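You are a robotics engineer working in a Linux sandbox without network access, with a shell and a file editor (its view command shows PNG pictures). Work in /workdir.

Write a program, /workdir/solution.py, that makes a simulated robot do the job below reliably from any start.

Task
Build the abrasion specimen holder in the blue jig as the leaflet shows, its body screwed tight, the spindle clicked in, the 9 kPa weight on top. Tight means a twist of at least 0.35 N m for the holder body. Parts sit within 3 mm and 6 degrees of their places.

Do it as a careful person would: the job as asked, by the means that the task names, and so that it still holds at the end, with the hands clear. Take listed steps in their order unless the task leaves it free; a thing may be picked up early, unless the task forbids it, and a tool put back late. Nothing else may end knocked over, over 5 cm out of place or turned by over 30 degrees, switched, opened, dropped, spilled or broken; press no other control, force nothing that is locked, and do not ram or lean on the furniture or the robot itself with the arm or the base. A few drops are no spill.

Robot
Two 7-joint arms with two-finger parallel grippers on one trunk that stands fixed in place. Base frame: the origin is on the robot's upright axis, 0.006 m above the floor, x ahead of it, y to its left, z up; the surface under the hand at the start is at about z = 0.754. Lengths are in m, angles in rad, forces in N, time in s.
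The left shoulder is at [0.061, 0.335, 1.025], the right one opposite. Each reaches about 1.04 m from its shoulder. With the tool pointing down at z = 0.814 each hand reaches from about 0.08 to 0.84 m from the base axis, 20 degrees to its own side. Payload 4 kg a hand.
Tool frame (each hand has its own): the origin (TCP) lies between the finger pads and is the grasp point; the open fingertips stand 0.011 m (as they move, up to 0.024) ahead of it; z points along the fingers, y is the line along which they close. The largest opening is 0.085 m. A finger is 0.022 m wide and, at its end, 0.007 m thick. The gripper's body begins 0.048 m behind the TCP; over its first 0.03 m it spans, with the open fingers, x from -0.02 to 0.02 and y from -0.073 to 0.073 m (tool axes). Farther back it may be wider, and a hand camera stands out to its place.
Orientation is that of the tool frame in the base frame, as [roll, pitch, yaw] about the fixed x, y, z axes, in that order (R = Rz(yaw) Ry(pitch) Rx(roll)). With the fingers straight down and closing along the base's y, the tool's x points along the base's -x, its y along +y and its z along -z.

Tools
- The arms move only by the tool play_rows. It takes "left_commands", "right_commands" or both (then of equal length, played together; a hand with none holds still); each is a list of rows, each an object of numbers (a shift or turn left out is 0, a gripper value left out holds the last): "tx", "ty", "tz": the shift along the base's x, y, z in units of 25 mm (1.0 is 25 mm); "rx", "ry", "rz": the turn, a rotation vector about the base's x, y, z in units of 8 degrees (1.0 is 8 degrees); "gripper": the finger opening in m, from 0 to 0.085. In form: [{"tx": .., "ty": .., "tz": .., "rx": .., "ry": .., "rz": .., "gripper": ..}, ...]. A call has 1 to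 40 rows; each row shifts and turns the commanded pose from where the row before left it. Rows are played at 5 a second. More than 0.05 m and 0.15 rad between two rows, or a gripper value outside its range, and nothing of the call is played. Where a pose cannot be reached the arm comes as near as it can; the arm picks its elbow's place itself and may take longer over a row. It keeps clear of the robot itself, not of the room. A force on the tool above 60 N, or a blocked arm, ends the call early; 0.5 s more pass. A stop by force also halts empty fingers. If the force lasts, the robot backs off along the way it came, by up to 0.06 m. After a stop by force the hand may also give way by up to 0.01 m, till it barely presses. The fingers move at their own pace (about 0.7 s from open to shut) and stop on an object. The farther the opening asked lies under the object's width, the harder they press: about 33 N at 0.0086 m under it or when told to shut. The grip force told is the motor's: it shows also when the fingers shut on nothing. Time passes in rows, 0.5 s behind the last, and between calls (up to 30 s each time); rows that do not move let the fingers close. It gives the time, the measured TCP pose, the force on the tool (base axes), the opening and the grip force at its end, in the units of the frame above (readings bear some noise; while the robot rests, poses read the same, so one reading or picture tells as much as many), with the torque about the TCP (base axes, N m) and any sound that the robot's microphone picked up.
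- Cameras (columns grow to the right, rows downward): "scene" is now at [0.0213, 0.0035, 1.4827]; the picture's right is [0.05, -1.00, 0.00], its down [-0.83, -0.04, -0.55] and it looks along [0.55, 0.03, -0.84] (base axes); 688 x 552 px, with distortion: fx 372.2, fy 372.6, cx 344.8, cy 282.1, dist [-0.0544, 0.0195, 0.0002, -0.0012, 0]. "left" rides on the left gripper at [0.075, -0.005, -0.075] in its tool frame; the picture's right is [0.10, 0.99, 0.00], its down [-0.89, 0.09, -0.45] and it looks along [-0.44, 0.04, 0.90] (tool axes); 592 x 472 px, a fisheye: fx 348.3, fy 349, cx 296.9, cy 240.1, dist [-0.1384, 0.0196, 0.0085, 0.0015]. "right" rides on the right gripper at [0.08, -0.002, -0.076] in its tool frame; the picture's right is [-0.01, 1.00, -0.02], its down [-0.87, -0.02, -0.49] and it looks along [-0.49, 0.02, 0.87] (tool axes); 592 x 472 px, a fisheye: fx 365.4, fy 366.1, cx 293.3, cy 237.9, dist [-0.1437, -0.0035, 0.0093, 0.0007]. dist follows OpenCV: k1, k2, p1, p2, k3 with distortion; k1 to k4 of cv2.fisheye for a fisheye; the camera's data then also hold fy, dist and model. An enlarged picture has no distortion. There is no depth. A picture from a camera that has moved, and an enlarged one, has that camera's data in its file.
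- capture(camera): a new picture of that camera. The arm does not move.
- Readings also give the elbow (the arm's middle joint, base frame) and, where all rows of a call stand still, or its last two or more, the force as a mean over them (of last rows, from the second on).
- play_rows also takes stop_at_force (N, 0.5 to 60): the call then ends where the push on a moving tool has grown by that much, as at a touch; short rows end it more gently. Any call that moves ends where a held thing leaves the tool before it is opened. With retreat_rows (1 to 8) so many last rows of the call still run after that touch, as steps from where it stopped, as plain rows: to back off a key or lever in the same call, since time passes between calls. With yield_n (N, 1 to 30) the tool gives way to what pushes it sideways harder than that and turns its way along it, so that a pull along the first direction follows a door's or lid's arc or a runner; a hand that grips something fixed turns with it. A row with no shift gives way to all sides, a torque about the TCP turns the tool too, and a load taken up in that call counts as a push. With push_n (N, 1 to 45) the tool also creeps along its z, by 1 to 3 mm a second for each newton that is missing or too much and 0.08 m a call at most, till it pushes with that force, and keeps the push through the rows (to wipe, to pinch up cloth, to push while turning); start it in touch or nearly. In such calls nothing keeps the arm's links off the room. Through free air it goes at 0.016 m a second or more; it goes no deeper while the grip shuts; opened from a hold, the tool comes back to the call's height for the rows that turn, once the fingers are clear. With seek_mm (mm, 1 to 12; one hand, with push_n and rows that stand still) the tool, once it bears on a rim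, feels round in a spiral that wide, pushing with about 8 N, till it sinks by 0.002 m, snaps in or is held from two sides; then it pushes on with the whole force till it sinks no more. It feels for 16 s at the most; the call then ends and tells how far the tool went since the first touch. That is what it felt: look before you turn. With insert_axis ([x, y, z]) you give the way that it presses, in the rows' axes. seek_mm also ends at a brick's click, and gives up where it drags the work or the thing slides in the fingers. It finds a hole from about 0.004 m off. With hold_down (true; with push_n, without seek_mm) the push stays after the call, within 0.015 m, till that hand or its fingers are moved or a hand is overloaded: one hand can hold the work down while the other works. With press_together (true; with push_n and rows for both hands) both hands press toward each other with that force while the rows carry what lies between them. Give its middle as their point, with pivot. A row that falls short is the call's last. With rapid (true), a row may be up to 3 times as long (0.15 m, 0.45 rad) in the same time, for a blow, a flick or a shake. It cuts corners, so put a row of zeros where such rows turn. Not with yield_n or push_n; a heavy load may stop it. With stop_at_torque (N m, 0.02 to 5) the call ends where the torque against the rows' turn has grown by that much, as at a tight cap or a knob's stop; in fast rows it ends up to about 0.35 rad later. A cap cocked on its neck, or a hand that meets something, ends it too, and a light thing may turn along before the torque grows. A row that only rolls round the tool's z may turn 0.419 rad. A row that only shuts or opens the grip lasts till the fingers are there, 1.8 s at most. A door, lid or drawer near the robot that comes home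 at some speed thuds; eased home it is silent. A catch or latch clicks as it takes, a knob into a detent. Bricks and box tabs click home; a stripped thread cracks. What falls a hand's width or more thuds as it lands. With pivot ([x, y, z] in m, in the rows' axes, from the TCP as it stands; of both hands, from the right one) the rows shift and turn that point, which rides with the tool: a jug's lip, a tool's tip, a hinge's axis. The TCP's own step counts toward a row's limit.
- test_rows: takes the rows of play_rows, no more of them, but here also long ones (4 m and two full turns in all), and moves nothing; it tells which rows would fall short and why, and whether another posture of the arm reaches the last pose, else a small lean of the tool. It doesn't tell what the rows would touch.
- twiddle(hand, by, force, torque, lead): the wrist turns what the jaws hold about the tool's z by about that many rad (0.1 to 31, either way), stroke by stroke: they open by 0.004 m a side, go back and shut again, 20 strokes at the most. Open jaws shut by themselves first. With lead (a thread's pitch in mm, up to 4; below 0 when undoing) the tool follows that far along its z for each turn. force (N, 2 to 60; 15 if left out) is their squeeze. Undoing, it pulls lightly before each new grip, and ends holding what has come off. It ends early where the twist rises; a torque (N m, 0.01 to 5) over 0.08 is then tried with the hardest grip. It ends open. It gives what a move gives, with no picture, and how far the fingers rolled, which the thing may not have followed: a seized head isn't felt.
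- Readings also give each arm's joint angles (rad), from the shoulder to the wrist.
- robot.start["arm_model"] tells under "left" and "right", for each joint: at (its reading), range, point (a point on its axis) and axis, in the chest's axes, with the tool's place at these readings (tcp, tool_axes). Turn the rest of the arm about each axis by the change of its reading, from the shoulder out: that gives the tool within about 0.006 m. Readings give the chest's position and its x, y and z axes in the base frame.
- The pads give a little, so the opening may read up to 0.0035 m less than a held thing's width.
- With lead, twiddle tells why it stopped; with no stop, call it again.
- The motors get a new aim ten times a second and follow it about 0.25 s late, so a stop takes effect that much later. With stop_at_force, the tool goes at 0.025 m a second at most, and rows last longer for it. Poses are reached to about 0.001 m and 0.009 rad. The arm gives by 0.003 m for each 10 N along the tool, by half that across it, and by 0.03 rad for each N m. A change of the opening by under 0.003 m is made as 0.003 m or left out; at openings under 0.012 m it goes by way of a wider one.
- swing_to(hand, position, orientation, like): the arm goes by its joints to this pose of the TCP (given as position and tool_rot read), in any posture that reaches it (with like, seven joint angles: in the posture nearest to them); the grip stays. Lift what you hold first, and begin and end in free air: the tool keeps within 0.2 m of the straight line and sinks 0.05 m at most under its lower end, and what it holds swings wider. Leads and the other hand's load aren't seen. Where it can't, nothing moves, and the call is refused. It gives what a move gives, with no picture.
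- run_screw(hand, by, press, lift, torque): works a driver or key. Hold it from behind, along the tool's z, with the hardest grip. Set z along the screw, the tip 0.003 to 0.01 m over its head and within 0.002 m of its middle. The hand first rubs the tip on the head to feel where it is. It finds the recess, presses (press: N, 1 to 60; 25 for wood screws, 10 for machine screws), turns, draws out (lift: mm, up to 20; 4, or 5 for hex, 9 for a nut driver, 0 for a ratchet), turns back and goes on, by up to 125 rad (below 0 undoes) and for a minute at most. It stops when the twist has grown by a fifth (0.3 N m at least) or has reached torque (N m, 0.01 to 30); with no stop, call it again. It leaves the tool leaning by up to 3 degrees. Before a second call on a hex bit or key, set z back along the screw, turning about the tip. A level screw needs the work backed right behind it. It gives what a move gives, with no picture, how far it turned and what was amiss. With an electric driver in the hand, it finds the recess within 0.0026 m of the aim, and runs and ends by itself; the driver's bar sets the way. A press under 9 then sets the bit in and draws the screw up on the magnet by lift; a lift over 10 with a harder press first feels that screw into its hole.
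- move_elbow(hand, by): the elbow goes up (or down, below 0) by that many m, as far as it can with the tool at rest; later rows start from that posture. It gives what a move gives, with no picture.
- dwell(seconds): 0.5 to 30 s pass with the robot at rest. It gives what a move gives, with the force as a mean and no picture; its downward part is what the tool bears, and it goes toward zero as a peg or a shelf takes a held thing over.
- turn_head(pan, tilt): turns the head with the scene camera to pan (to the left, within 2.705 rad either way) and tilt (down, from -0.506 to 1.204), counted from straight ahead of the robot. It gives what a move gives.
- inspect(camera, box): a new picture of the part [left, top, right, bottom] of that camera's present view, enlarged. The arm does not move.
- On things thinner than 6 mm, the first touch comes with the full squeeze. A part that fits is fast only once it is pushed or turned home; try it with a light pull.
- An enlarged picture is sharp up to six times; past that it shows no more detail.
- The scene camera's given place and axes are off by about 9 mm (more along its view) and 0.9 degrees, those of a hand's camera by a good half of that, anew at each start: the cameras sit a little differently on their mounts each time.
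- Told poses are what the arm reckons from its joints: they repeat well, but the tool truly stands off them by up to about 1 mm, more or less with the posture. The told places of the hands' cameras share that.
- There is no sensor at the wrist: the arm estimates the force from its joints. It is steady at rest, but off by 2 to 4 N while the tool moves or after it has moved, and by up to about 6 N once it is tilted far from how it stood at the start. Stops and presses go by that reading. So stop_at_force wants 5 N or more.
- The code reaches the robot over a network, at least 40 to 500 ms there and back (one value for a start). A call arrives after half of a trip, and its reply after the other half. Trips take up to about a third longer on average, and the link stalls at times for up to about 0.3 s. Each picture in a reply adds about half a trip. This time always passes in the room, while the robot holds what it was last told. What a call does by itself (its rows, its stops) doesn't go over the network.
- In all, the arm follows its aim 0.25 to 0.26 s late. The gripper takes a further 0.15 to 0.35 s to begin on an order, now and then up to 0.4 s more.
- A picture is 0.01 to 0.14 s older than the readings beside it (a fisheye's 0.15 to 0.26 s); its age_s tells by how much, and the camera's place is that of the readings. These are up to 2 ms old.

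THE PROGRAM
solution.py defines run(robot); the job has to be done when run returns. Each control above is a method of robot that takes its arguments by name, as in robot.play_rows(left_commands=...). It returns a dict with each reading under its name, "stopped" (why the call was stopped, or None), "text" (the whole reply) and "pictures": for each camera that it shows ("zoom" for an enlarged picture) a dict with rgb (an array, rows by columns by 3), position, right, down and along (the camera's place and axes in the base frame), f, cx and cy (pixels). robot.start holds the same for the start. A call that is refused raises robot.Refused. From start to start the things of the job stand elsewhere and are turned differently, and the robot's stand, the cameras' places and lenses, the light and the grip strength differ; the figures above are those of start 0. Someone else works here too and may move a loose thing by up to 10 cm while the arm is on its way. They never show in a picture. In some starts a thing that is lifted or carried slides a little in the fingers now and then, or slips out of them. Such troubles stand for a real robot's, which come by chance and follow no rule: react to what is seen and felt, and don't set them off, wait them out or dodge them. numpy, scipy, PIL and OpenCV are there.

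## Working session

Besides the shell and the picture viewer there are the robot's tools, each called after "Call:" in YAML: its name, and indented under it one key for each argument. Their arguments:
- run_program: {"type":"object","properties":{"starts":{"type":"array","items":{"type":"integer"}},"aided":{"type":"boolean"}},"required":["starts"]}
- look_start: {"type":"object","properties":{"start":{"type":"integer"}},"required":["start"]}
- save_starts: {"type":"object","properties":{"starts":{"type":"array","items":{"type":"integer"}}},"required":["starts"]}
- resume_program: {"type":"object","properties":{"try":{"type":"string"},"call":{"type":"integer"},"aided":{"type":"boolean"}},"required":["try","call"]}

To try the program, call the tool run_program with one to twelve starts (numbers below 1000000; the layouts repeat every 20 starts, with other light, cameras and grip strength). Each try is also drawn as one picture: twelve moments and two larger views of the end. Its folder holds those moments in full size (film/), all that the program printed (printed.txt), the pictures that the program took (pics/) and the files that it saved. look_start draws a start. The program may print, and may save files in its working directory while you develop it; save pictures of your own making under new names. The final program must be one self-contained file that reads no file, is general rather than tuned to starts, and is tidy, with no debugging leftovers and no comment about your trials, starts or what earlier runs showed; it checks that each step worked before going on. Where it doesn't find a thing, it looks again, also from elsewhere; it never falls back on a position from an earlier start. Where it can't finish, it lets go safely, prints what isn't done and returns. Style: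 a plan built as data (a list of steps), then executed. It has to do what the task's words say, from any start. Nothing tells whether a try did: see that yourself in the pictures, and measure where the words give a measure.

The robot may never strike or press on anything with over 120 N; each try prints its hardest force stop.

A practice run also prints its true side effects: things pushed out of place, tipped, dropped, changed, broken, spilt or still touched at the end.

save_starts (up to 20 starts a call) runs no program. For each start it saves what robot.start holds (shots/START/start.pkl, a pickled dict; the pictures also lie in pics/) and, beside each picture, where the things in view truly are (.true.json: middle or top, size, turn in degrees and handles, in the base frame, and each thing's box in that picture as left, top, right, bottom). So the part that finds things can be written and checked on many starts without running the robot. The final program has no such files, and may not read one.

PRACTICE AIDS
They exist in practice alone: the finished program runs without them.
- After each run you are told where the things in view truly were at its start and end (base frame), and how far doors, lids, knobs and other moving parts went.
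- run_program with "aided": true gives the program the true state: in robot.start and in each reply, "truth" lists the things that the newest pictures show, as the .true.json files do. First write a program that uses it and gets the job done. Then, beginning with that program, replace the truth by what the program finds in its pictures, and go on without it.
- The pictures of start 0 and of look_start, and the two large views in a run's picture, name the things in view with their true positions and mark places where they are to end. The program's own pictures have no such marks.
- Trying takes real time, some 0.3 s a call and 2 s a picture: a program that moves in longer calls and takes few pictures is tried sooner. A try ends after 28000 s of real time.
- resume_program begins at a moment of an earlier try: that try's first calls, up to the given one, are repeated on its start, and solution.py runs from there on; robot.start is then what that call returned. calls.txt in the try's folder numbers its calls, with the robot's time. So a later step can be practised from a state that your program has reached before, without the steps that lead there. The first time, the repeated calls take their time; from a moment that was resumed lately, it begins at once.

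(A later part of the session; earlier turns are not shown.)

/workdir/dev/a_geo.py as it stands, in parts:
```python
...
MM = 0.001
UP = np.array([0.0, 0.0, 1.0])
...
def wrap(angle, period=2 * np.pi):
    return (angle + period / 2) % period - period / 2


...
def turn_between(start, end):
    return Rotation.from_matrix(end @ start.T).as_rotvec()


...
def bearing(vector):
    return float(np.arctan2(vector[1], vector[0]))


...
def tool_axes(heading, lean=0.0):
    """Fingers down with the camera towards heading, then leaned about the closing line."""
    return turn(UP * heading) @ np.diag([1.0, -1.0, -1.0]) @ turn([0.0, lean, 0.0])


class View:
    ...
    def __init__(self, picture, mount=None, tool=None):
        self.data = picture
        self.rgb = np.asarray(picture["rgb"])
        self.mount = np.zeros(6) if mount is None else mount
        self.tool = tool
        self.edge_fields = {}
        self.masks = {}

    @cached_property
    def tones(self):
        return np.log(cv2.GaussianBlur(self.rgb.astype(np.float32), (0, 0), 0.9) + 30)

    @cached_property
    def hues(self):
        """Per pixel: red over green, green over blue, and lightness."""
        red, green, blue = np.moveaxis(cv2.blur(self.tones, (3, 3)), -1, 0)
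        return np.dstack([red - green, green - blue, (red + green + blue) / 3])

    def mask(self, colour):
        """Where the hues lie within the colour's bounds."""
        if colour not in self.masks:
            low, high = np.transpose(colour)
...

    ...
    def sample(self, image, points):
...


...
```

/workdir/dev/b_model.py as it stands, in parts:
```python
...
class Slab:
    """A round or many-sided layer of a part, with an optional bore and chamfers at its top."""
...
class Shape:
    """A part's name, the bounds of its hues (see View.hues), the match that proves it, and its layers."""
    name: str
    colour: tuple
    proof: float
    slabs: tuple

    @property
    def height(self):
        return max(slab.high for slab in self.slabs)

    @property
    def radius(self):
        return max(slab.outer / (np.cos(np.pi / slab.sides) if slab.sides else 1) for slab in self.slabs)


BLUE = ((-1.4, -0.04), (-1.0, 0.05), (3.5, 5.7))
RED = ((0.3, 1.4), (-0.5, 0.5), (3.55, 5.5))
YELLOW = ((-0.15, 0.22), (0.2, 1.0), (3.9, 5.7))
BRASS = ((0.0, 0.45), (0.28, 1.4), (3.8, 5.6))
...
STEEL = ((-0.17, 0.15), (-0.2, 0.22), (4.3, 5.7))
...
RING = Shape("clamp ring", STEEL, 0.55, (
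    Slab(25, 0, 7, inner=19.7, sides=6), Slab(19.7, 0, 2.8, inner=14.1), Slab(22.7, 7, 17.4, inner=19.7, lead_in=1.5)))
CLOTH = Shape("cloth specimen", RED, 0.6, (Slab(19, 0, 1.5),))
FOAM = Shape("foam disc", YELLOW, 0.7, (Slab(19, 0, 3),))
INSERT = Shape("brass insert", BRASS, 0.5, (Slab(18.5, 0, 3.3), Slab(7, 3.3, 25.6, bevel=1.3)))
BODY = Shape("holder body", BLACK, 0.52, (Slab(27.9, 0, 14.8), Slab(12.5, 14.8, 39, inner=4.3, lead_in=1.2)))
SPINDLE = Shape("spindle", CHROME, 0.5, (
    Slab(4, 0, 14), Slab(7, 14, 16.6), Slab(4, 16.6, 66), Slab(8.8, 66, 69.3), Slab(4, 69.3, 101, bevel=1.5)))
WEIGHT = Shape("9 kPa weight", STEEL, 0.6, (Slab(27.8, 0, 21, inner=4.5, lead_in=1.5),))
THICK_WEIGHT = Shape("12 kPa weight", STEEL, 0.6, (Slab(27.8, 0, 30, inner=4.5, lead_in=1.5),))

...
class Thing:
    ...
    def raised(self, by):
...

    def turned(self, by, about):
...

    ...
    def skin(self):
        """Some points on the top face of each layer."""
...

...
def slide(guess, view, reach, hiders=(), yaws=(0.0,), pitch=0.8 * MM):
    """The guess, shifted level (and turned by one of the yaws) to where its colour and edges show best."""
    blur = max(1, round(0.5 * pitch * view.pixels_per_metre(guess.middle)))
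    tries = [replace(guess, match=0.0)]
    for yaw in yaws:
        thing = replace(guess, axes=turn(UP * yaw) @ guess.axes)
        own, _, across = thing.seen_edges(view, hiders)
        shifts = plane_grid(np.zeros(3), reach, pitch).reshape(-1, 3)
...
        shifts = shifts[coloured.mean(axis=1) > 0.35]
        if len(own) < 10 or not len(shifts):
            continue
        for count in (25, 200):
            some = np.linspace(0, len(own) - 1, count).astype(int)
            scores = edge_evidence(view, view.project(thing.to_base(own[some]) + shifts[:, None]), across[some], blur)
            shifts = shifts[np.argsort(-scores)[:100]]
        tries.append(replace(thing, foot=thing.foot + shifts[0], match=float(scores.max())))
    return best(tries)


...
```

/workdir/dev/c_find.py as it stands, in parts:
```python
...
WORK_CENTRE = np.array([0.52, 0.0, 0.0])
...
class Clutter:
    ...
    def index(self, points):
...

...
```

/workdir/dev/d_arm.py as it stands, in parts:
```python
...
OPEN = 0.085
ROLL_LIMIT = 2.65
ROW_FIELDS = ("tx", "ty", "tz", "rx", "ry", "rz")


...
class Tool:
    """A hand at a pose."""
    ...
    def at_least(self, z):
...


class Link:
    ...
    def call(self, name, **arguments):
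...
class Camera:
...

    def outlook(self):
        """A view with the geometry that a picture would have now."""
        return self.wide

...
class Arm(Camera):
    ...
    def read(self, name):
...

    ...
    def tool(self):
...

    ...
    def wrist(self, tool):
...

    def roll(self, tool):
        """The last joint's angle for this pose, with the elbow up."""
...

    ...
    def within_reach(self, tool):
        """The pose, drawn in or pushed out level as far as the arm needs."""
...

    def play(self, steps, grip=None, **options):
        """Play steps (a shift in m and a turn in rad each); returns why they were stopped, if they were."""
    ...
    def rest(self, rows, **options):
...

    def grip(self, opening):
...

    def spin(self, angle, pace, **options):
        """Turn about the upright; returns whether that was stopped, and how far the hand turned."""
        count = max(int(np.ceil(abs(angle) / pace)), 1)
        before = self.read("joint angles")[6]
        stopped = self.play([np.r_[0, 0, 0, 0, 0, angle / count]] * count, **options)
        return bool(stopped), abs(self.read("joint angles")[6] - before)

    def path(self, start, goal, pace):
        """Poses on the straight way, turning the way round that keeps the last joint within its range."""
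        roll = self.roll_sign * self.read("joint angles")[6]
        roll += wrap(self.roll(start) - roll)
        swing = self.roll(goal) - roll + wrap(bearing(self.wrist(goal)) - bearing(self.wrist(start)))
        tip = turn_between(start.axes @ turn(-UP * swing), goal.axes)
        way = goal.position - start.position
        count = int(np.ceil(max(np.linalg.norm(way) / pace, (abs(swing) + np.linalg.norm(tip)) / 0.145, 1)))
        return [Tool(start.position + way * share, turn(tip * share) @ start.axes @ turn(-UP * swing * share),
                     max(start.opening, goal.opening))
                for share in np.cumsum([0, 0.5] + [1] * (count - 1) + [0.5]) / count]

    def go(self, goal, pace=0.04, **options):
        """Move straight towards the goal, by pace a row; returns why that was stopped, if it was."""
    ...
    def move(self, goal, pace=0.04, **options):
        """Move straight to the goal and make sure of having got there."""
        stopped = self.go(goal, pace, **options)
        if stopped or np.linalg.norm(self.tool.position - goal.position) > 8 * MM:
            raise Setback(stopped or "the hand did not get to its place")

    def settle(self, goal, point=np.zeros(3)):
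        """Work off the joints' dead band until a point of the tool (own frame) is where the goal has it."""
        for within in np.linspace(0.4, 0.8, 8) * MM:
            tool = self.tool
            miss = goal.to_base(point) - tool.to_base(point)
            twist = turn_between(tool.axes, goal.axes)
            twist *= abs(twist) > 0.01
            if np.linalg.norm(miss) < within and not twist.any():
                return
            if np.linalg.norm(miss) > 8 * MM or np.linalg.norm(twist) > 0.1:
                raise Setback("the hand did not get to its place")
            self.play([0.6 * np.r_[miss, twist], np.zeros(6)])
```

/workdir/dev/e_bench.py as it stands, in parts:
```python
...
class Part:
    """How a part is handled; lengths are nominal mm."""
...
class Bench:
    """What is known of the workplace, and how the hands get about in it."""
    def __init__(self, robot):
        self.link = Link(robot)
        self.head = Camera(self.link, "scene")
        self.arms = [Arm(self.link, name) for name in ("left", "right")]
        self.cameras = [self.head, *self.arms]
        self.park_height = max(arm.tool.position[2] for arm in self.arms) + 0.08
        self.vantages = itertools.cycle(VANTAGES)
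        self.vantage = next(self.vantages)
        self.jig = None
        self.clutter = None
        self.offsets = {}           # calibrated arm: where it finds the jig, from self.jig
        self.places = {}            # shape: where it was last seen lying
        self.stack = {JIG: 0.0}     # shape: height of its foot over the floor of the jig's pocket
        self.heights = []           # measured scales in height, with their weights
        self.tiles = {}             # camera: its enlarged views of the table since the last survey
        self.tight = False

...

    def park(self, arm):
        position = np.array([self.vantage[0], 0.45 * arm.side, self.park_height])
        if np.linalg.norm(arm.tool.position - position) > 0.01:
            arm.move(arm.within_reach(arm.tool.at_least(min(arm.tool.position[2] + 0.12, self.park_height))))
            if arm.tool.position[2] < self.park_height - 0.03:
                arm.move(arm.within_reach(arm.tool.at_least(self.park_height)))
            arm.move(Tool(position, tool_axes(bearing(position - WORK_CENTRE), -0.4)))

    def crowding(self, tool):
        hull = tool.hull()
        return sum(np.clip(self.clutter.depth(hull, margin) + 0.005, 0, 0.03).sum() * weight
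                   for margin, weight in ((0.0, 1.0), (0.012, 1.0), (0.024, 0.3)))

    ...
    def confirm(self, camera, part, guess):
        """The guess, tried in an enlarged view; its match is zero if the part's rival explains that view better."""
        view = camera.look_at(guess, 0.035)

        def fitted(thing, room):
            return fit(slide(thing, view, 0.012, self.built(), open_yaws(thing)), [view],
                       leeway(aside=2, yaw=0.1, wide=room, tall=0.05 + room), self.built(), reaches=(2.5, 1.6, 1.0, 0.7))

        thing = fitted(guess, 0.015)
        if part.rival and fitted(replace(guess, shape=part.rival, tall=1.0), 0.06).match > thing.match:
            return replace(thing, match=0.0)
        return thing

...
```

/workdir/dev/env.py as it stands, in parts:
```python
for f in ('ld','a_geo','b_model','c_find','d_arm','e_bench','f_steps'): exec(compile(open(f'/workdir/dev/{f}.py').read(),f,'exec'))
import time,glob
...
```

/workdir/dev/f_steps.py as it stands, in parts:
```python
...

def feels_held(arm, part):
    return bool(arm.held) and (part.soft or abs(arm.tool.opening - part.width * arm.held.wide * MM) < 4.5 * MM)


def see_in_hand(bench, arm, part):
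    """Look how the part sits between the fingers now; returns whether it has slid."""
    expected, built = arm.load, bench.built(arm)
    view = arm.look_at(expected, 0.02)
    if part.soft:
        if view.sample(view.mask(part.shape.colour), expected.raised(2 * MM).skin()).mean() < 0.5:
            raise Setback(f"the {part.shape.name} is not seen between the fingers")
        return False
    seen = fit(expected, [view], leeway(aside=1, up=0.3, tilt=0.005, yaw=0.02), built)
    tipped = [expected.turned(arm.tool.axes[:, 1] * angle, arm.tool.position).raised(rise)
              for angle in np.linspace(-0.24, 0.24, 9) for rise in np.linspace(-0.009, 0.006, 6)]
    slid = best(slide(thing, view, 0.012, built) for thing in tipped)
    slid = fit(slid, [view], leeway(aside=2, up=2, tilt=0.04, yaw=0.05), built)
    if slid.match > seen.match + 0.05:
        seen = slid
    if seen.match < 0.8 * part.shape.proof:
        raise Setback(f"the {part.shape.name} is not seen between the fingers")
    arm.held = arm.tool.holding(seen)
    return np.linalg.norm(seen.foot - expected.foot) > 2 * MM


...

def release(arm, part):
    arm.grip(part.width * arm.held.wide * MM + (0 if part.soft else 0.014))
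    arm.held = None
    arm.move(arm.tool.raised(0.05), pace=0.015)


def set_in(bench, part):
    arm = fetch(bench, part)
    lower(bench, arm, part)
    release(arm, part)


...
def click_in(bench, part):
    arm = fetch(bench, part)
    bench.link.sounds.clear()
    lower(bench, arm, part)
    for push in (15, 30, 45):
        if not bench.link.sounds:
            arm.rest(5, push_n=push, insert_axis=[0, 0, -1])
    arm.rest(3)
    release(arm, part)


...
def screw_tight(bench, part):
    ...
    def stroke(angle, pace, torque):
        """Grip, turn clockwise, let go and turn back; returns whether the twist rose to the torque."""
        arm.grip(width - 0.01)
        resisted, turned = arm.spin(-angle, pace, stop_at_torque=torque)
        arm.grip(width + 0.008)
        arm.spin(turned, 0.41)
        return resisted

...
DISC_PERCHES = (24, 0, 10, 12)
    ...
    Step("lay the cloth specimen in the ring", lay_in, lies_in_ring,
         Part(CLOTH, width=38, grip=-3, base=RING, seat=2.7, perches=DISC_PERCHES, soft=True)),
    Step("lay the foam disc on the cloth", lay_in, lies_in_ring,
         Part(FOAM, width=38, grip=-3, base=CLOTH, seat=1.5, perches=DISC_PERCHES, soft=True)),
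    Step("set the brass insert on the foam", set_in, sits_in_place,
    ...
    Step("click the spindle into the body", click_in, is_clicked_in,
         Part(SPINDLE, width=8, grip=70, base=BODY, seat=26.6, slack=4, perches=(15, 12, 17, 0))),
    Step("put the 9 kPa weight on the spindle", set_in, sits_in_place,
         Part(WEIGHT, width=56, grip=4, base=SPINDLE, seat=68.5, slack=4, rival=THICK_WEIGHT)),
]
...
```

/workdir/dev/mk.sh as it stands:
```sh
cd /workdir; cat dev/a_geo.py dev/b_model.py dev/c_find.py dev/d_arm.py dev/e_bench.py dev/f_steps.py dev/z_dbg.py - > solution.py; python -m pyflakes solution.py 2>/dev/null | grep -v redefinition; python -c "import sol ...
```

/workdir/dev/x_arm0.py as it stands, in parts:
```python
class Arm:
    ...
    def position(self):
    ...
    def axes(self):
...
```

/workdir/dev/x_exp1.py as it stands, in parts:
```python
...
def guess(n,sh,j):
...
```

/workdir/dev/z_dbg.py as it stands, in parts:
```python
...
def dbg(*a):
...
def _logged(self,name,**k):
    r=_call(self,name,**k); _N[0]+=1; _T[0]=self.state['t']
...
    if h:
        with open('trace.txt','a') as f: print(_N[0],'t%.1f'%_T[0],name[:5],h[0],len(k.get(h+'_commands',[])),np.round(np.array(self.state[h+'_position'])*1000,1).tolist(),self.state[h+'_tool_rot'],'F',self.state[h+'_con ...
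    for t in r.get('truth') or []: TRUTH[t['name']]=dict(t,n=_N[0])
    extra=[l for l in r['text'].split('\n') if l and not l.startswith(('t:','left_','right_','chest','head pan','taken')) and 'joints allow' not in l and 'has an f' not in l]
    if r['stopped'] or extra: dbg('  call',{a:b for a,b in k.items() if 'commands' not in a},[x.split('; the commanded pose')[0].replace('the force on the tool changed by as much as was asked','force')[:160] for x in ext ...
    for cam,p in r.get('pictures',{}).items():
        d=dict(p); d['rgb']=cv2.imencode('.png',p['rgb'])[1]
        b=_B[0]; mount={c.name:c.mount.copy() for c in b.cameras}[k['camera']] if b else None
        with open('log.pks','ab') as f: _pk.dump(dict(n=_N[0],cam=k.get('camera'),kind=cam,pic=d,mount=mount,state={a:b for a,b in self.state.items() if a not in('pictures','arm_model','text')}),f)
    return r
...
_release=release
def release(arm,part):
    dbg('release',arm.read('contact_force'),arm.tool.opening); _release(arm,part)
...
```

View /workdir/tmp/a.png

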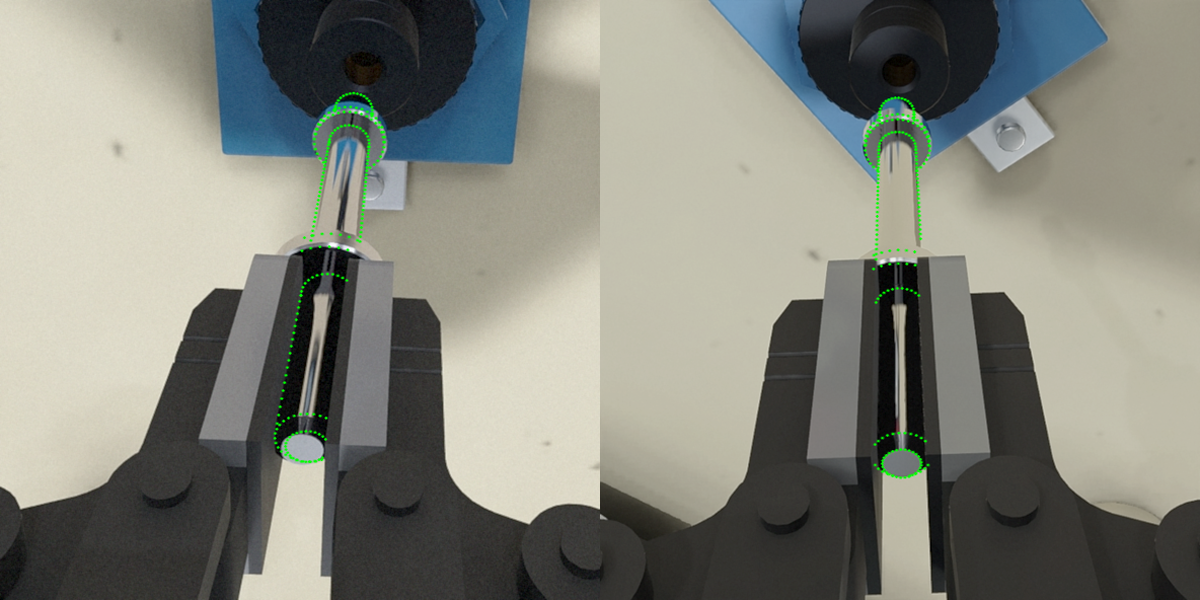

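```bash
cd /workdir && python - <<'E'
p='/workdir/dev/b_model.py'; s=open(p).read()
s=s.replace("Slab(4, 0, 12), Slab(7, 12, 15), Slab(4, 15, 65), Slab(9, 65, 68.5), Slab(4, 68.5, 100, bevel=1.8)","Slab(4, 0, 14), Slab(7, 14, 16.6), Slab(4, 16.6, 66), Slab(8.8, 66, 69.3), Slab(4, 69.3, 101, bevel=1.5)")
s=s.replace("Slab(25, 0, 7, inner=19.6, sides=6), Slab(19.6, 0, 2.7, inner=14), Slab(22.5, 7, 17.3, inner=19.6, lead_in=1.5)","Slab(25, 0, 7, inner=19.7, sides=6), Slab(19.7, 0, 2.8, inner=14.1), Slab(22.7, 7, 17.4, inner=19.7, lead_in=1.5)")
s=s.replace("Slab(18.4, 0, 3), Slab(6.9, 3, 25.6, bevel=1.3)","Slab(18.5, 0, 3.3), Slab(7, 3.3, 25.6, bevel=1.3)")
s=s.replace("(Slab(27.8, 0, 15), Slab(12.5, 15, 39,","(Slab(27.9, 0, 14.8), Slab(12.5, 14.8, 39,")
s=s.replace('''        coloured = view.sample(view.mask(guess.shape.colour), thing.skin() + shifts[:, None])
''','''        coloured = view.sample(view.mask(guess.shape.colour) | view.burnt_out, thing.skin() + shifts[:, None])
''')
open(p,'w').write(s)
p='/workdir/dev/a_geo.py'; s=open(p).read()
s=s.replace('''    @cached_property
    def grain(self):''','''    @cached_property
    def burnt_out(self):
        return np.sum(self.rgb > 245, axis=-1) > 1

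    @cached_property
    def grain(self):''')
open(p,'w').write(s)
p='/workdir/dev/z_dbg.py'; s=open(p).read()
s=s.replace("    for t in r.get('truth') or []","""    h=k.get('hand') or ('left' if 'left_commands' in k else 'right' if 'right_commands' in k else None)
    if h:
        with open('trace.txt','a') as f: print(_N[0],'t%.1f'%_T[0],name[:5],h[0],len(k.get(h+'_commands',[])),np.round(np.array(self.state[h+'_position'])*1000,1).tolist(),self.state[h+'_tool_rot'],'F',self.state[h+'_contact_force'],'g',self.state[h+'_grip_width'],'q',np.round(self.state[h+'_joint angles'],2).tolist(),file=f)
    for t in r.get('truth') or []""")
open(p,'w').write(s)
E
sh dev/mk.sh <<'E'
def run(robot):
    b=Bench(robot); a=b.arms[1]; b.park(a)
    def sw(like,pose=None):
        t=pose or a.tool
        try:
            r=b.link.call('swing_to',hand='right',position=t.position.tolist(),orientation=Rotation.from_matrix(t.axes).as_euler('xyz').tolist(),like=[float(x) for x in like])
        except Setback as e: dbg(e)
        dbg(np.array(like),a.read('joint angles'),a.tool.position-t.position)
    az=-bearing(a.wrist(a.tool)); r=a.roll(a.tool); P=a.tool
    sw([az,.2,0,1.5,0,1.6,r]); sw([az+2.5,-.1,-2.5,1.5,0,1.6,r]); sw([az,.2,0,1.5,0,1.6,r])
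    sw([az,.2,0,1.5,2.8,-1.6,wrap(r+np.pi)]); sw([az,.2,0,1.5,0,1.6,r])
    a.move(Tool(np.array([.4,-.1,1.0]),tool_axes(2.5)))
    b.link.call('move_elbow',hand='right',by=0.2)
    b.park(a); sw([az,.2,0,1.5,0,1.6,r])
E
```

```text
(no output)
```

Call:
run_program:
  starts: [32]
  aided: true

```text
start 32: the program ran to its end; ended at 63 s after 12 calls; force stops 0; side effects: none; picture: runs/018_start32/film.png
truly, at the start (base frame, m): clamp ring middle [0.492, 0.084, 0.729], turned -48.0 degrees; cloth specimen middle [0.689, 0.102, 0.743], turned -79.0 degrees; foam disc middle [0.677, 0.163, 0.743], turned -79.0 degrees; brass insert middle [0.423, -0.07, 0.732], turned -24.0 degrees; thin loading weight middle [0.468, -0.147, 0.73], turned 2.0 degrees; holder body middle [0.687, -0.052, 0.738], turned -148.0 degrees; holder spindle middle [0.699, 0.053, 0.78], turned -79.0 degrees; reagent jar middle [0.597, -0.212, 0.782], turned -119.0 degrees; thick loading weight middle [0.476, -0.248, 0.735], turned -91.0 degrees; label middle [0.672, 0.388, 0.791], turned -104.0 degrees; leaflet middle [0.842, -0.101, 0.845], turned -101.0 degrees; label feeder middle [0.711, 0.378, 0.756], turned -104.0 degrees; disc stand middle [0.687, 0.113, 0.734], turned -79.0 degrees
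truly, at the end (base frame, m): clamp ring middle [0.492, 0.084, 0.729], turned -48.0 degrees; cloth specimen middle [0.689, 0.102, 0.743], turned -79.0 degrees; foam disc middle [0.677, 0.163, 0.743], turned -79.0 degrees; brass insert middle [0.423, -0.07, 0.732], turned -24.0 degrees; thin loading weight middle [0.468, -0.147, 0.73], turned 2.0 degrees; holder body middle [0.687, -0.052, 0.738], turned -148.0 degrees; holder spindle middle [0.699, 0.053, 0.78], turned -79.0 degrees; label middle [0.672, 0.388, 0.791], turned -104.0 degrees; label feeder middle [0.711, 0.378, 0.756], turned -104.0 degrees; disc stand middle [0.687, 0.113, 0.734], turned -79.0 degrees
```

```bash
cd /workdir && cut -c1-250 runs/018_start32/dbg.txt runs/018_start32/trace.txt
```

```text
[3 t14 c0 r7] [ 0.71  0.2   0.    1.5   0.    1.6  -1.21] [-0.075, 0.084, 0.73, 1.534, -0.414, 1.721, -1.131] [-0. -0.  0.]
[3 t14 c0 r8] swing_to was refused: it found no way there; nothing moved
[3 t14 c0 r8] [ 3.21 -0.1  -2.5   1.5   0.    1.6  -1.21] [-0.075, 0.084, 0.73, 1.534, -0.414, 1.721, -1.131] [0. 0. 0.]
[4 t15 c0 r8] [ 0.71  0.2   0.    1.5   0.    1.6  -1.21] [-0.075, 0.084, 0.73, 1.534, -0.412, 1.721, -1.131] [ 0.  0. -0.]
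[5 t29 c0 r15] [ 0.71  0.2   0.    1.5   2.8  -1.6   1.94] [-0.047, 0.084, 0.757, 1.536, 2.728, -1.721, 2.007] [-0.  0. -0.]
[6 t44 c0 r24] [ 0.71  0.2   0.    1.5   0.    1.6  -1.21] [-0.068, 0.08, 0.733, 1.539, -0.412, 1.717, -1.134] [ 0.  0. -0.]
[8 t52 c0 r30]   call {'hand': 'right', 'by': 0.2} ['right hand out of reach, approached as far as the arm can: row 1']
[11 t63 c0 r37] [ 0.71  0.2   0.    1.5   0.    1.6  -1.21] [-0.059, 0.082, 0.749, 1.546, -0.415, 1.714, -1.126] [-0.  0.  0.]
1 t1.8 play_ r 6 [520.9, -254.5, 1127.0] [3.14, 0.002, 3.142] F [0.3, -1.9, 1.5] g 0.0851 q [-0.42, 0.6, -1.2, 1.11, 0.56, 1.75, 2.54]
2 t10.5 play_ r 40 [361.6, -448.2, 1149.8] [3.138, 0.398, -1.915] F [0.2, -0.2, -1.2] g 0.0851 q [-0.95, 0.09, -0.25, 1.51, -0.35, 1.68, -1.23]
3 t14.1 swing r 0 [361.1, -448.6, 1149.8] [3.14, 0.398, -1.913] F [0.7, -0.6, -1.6] g 0.0851 q [-0.08, 0.08, 0.73, 1.53, -0.41, 1.72, -1.13]
4 t15.1 swing r 0 [361.1, -448.6, 1149.7] [3.14, 0.398, -1.913] F [0.6, -0.5, -1.5] g 0.0851 q [-0.08, 0.08, 0.73, 1.53, -0.41, 1.72, -1.13]
5 t29.0 swing r 0 [361.0, -448.3, 1149.4] [3.138, 0.396, -1.916] F [-0.6, -1.2, -1.7] g 0.0851 q [-0.05, 0.08, 0.76, 1.54, 2.73, -1.72, 2.01]
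6 t43.6 swing r 0 [361.0, -448.1, 1149.3] [-3.141, 0.396, -1.914] F [2.6, -1.2, -0.3] g 0.0851 q [-0.07, 0.08, 0.73, 1.54, -0.41, 1.72, -1.13]
7 t51.5 play_ r 36 [398.3, -101.4, 999.8] [3.138, 0.002, 2.499] F [-1.1, -0.9, -1.0] g 0.0851 q [0.58, 0.28, -0.02, 1.68, 0.01, 1.18, 1.9]
8 t52.4 move_ r 0 [398.3, -101.6, 999.8] [3.138, 0.002, 2.499] F [-1.0, -0.9, -0.9] g 0.0851 q [0.58, 0.28, -0.02, 1.68, 0.01, 1.18, 1.9]
9 t54.3 play_ r 6 [398.3, -101.5, 1119.9] [3.138, 0.002, 2.499] F [0.3, -1.2, 0.1] g 0.0851 q [0.56, 0.22, -0.04, 1.37, 0.01, 1.55, 1.9]
10 t62.1 play_ r 36 [360.9, -448.5, 1147.1] [3.14, 0.401, -1.918] F [1.5, -1.6, -1.0] g 0.0851 q [-0.16, 0.08, 0.63, 1.54, -0.41, 1.71, -1.14]
11 t63.1 swing r 0 [360.8, -448.3, 1147.2] [3.141, 0.402, -1.917] F [0.2, -0.4, -0.6] g 0.0851 q [-0.06, 0.08, 0.75, 1.55, -0.42, 1.71, -1.13]
```

```bash
cd /workdir
cat > dev/ed.py <<'E'
def sub(f,old,new):
    p=f'/workdir/dev/{f}.py'; s=open(p).read(); assert s.count(old)==1,(f,s.count(old),old[:60]); open(p,'w').write(s.replace(old,new))
def span(f,a,b,new):
    p=f'/workdir/dev/{f}.py'; s=open(p).read(); i=s.index(a); j=s.index(b,i+1) if b else len(s); open(p,'w').write(s[:i]+new+s[j:])
E
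python - <<'E'
exec(open('/workdir/dev/ed.py').read())
sub('b_model','RED, 0.6,','RED, 0.55,'); sub('b_model','YELLOW, 0.7,','YELLOW, 0.68,'); sub('b_model','BRASS, 0.5,','BRASS, 0.6,')
sub('b_model','"9 kPa weight", STEEL, 0.6,','"9 kPa weight", STEEL, 0.56,'); sub('b_model','"12 kPa weight", STEEL, 0.6,','"12 kPa weight", STEEL, 0.56,')
sub('d_arm','''        roll = self.roll_sign * self.read("joint angles")[6]
        roll += wrap(self.roll(start) - roll)
''','''        roll = 0.0 if self.twisted else self.roll_sign * self.read("joint angles")[6]
        roll += wrap(self.roll(start) - roll)
''')
sub('d_arm','''    def outlook(self):
        wide, tool''','''    @property
    def twisted(self):
        """Whether the upper arm or the forearm has wandered far round its own axis."""
        return max(np.abs(self.read("joint angles")[2:5:2])) > 1.5

    def is_at(self, goal):
        tool = self.tool
        return (np.linalg.norm(tool.position - goal.position) < 8 * MM
                and np.linalg.norm(turn_between(tool.axes, goal.axes)) < 0.1)

    def outlook(self):
        wide, tool''')
span('d_arm','    def spin(','    def path(','''    def spin(self, angle, pace, **options):
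        """Turn about the upright; returns whether that was stopped, and how far the hand turned."""
        count = max(int(np.ceil(abs(angle) / pace)), 1)
        before = bearing(self.tool.axes[:, 0])
        stopped = self.play([np.r_[0, 0, 0, 0, 0, angle / count]] * count, **options)
        return bool(stopped), angle / 2 + wrap(bearing(self.tool.axes[:, 0]) - before - angle / 2)

    def ease_off(self):
        """Take back the downward push that the arm's give has stored."""
        self.play([np.r_[UP * max(self.read("contact_force")[2], 0) * GIVE, 0, 0, 0], np.zeros(6)])

    def swing(self, goal):
        """Go to the goal by the joints, ending in the plain posture with the elbow up."""
        plain = [-bearing(self.wrist(goal)), 0.2, 0.0, 1.5, 0.0, 1.6, float(self.roll_sign * self.roll(goal))]
        self.link.call("swing_to", hand=self.name, position=goal.position.tolist(), like=plain,
                       orientation=Rotation.from_matrix(goal.axes).as_euler("xyz").tolist())

''')
sub('d_arm','ROLL_LIMIT = 2.65\n','ROLL_LIMIT = 2.65\nGIVE = 0.0003       # of the arm along the tool, in m per N\n')
sub('d_arm','if stopped or np.linalg.norm(self.tool.position - goal.position) > 8 * MM:','if stopped or not self.is_at(goal):')
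sub('d_arm','''            if np.linalg.norm(miss) > 8 * MM or np.linalg.norm(twist) > 0.1:''','''            if not self.is_at(goal):''')
span('e_bench','    def park(','    def crowding(','''    def park(self, arm):
        position = np.array([self.vantage[0], 0.45 * arm.side, self.park_height])
        parked = Tool(position, tool_axes(bearing(position - WORK_CENTRE), -0.4))
        for rise in (0.1, 1.0):
            if arm.tool.position[2] < self.park_height - 0.03:
                arm.go(arm.within_reach(arm.tool.at_least(min(arm.tool.position[2] + rise, self.park_height))))
        if not arm.is_at(parked) and arm.tool.position[2] > self.park_height - 0.05:
            arm.go(parked, grip=None if arm.held else OPEN)
        if arm.twisted or not arm.is_at(parked):
            arm.swing(parked)

''')
sub('e_bench','self.park_height = max(arm.tool.position[2] for arm in self.arms) + 0.08','self.park_height = max(min(arm.tool.position[2] + 0.08, arm.shoulder[2] + 0.155) for arm in self.arms)')
sub('e_bench','''        if part.rival and fitted(replace(guess, shape=part.rival, tall=1.0), 0.06).match > thing.match:
''','''        rival = part.rival and fitted(replace(guess, shape=part.rival, tall=1.0), 0.06)
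        if rival and rival.match - rival.shape.proof > thing.match - thing.shape.proof:
''')
span('f_steps','def feels_held','def see_in_hand','''def feels_held(arm, part):
    if not arm.held:
        return False
    if part.soft:
        return arm.read("grasp_force") < 10
    return abs(arm.tool.opening - part.width * arm.held.wide * MM) < 4.5 * MM


''')
span('f_steps','def release','def set_in','''def release(arm, part):
    for wider in (3.6, 6.0) if part.soft else (max(14.0, 30.0 - part.width),):
        arm.grip(arm.tool.opening + wider * MM)
    arm.held = None
    arm.move(arm.tool.raised(0.05), pace=0.015)


''')
sub('f_steps','''    arm.rest(3)
    release''','''    arm.ease_off()
    release''')
sub('f_steps','        arm.spin(turned, 0.41)\n','        arm.spin(-turned, 0.41)\n        arm.move(replace(start, opening=arm.tool.opening))\n')
sub('f_steps','Part(SPINDLE, width=8, grip=70, base=BODY, seat=26.6, slack=4, perches=(15, 12, 17, 0))','Part(SPINDLE, width=8, grip=71.5, base=BODY, seat=26.4, slack=4, perches=(17, 12, 0))')
sub('f_steps','base=SPINDLE, seat=68.5','base=SPINDLE, seat=69.3')
sub('f_steps','seat=1.5, perches=DISC_PERCHES, soft=True','seat=1.5, perches=DISC_PERCHES, soft=True, rival=INSERT')
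sub('f_steps','base=RING, seat=2.7,','base=RING, seat=2.8,')
E
cat > dev/sum.sh <<'E'
for d in /workdir/runs/$1_start*; do echo "## $(basename $d) $(tail -1 $d/dbg.txt | cut -d']' -f1)"; grep "SETBACK\|check False\|inhand True\|out of reach\|left the tool\|heard\|seek\|lean -\?0\.[1-9]\|NOTE" $d/dbg.txt | sed 's/ c[0-9]* r[0-9]*\]/]/' | cut -c1-${3:-190} | head -${2:-12}; done
E
sh dev/mk.sh </dev/null
```

```text
(no output)
```

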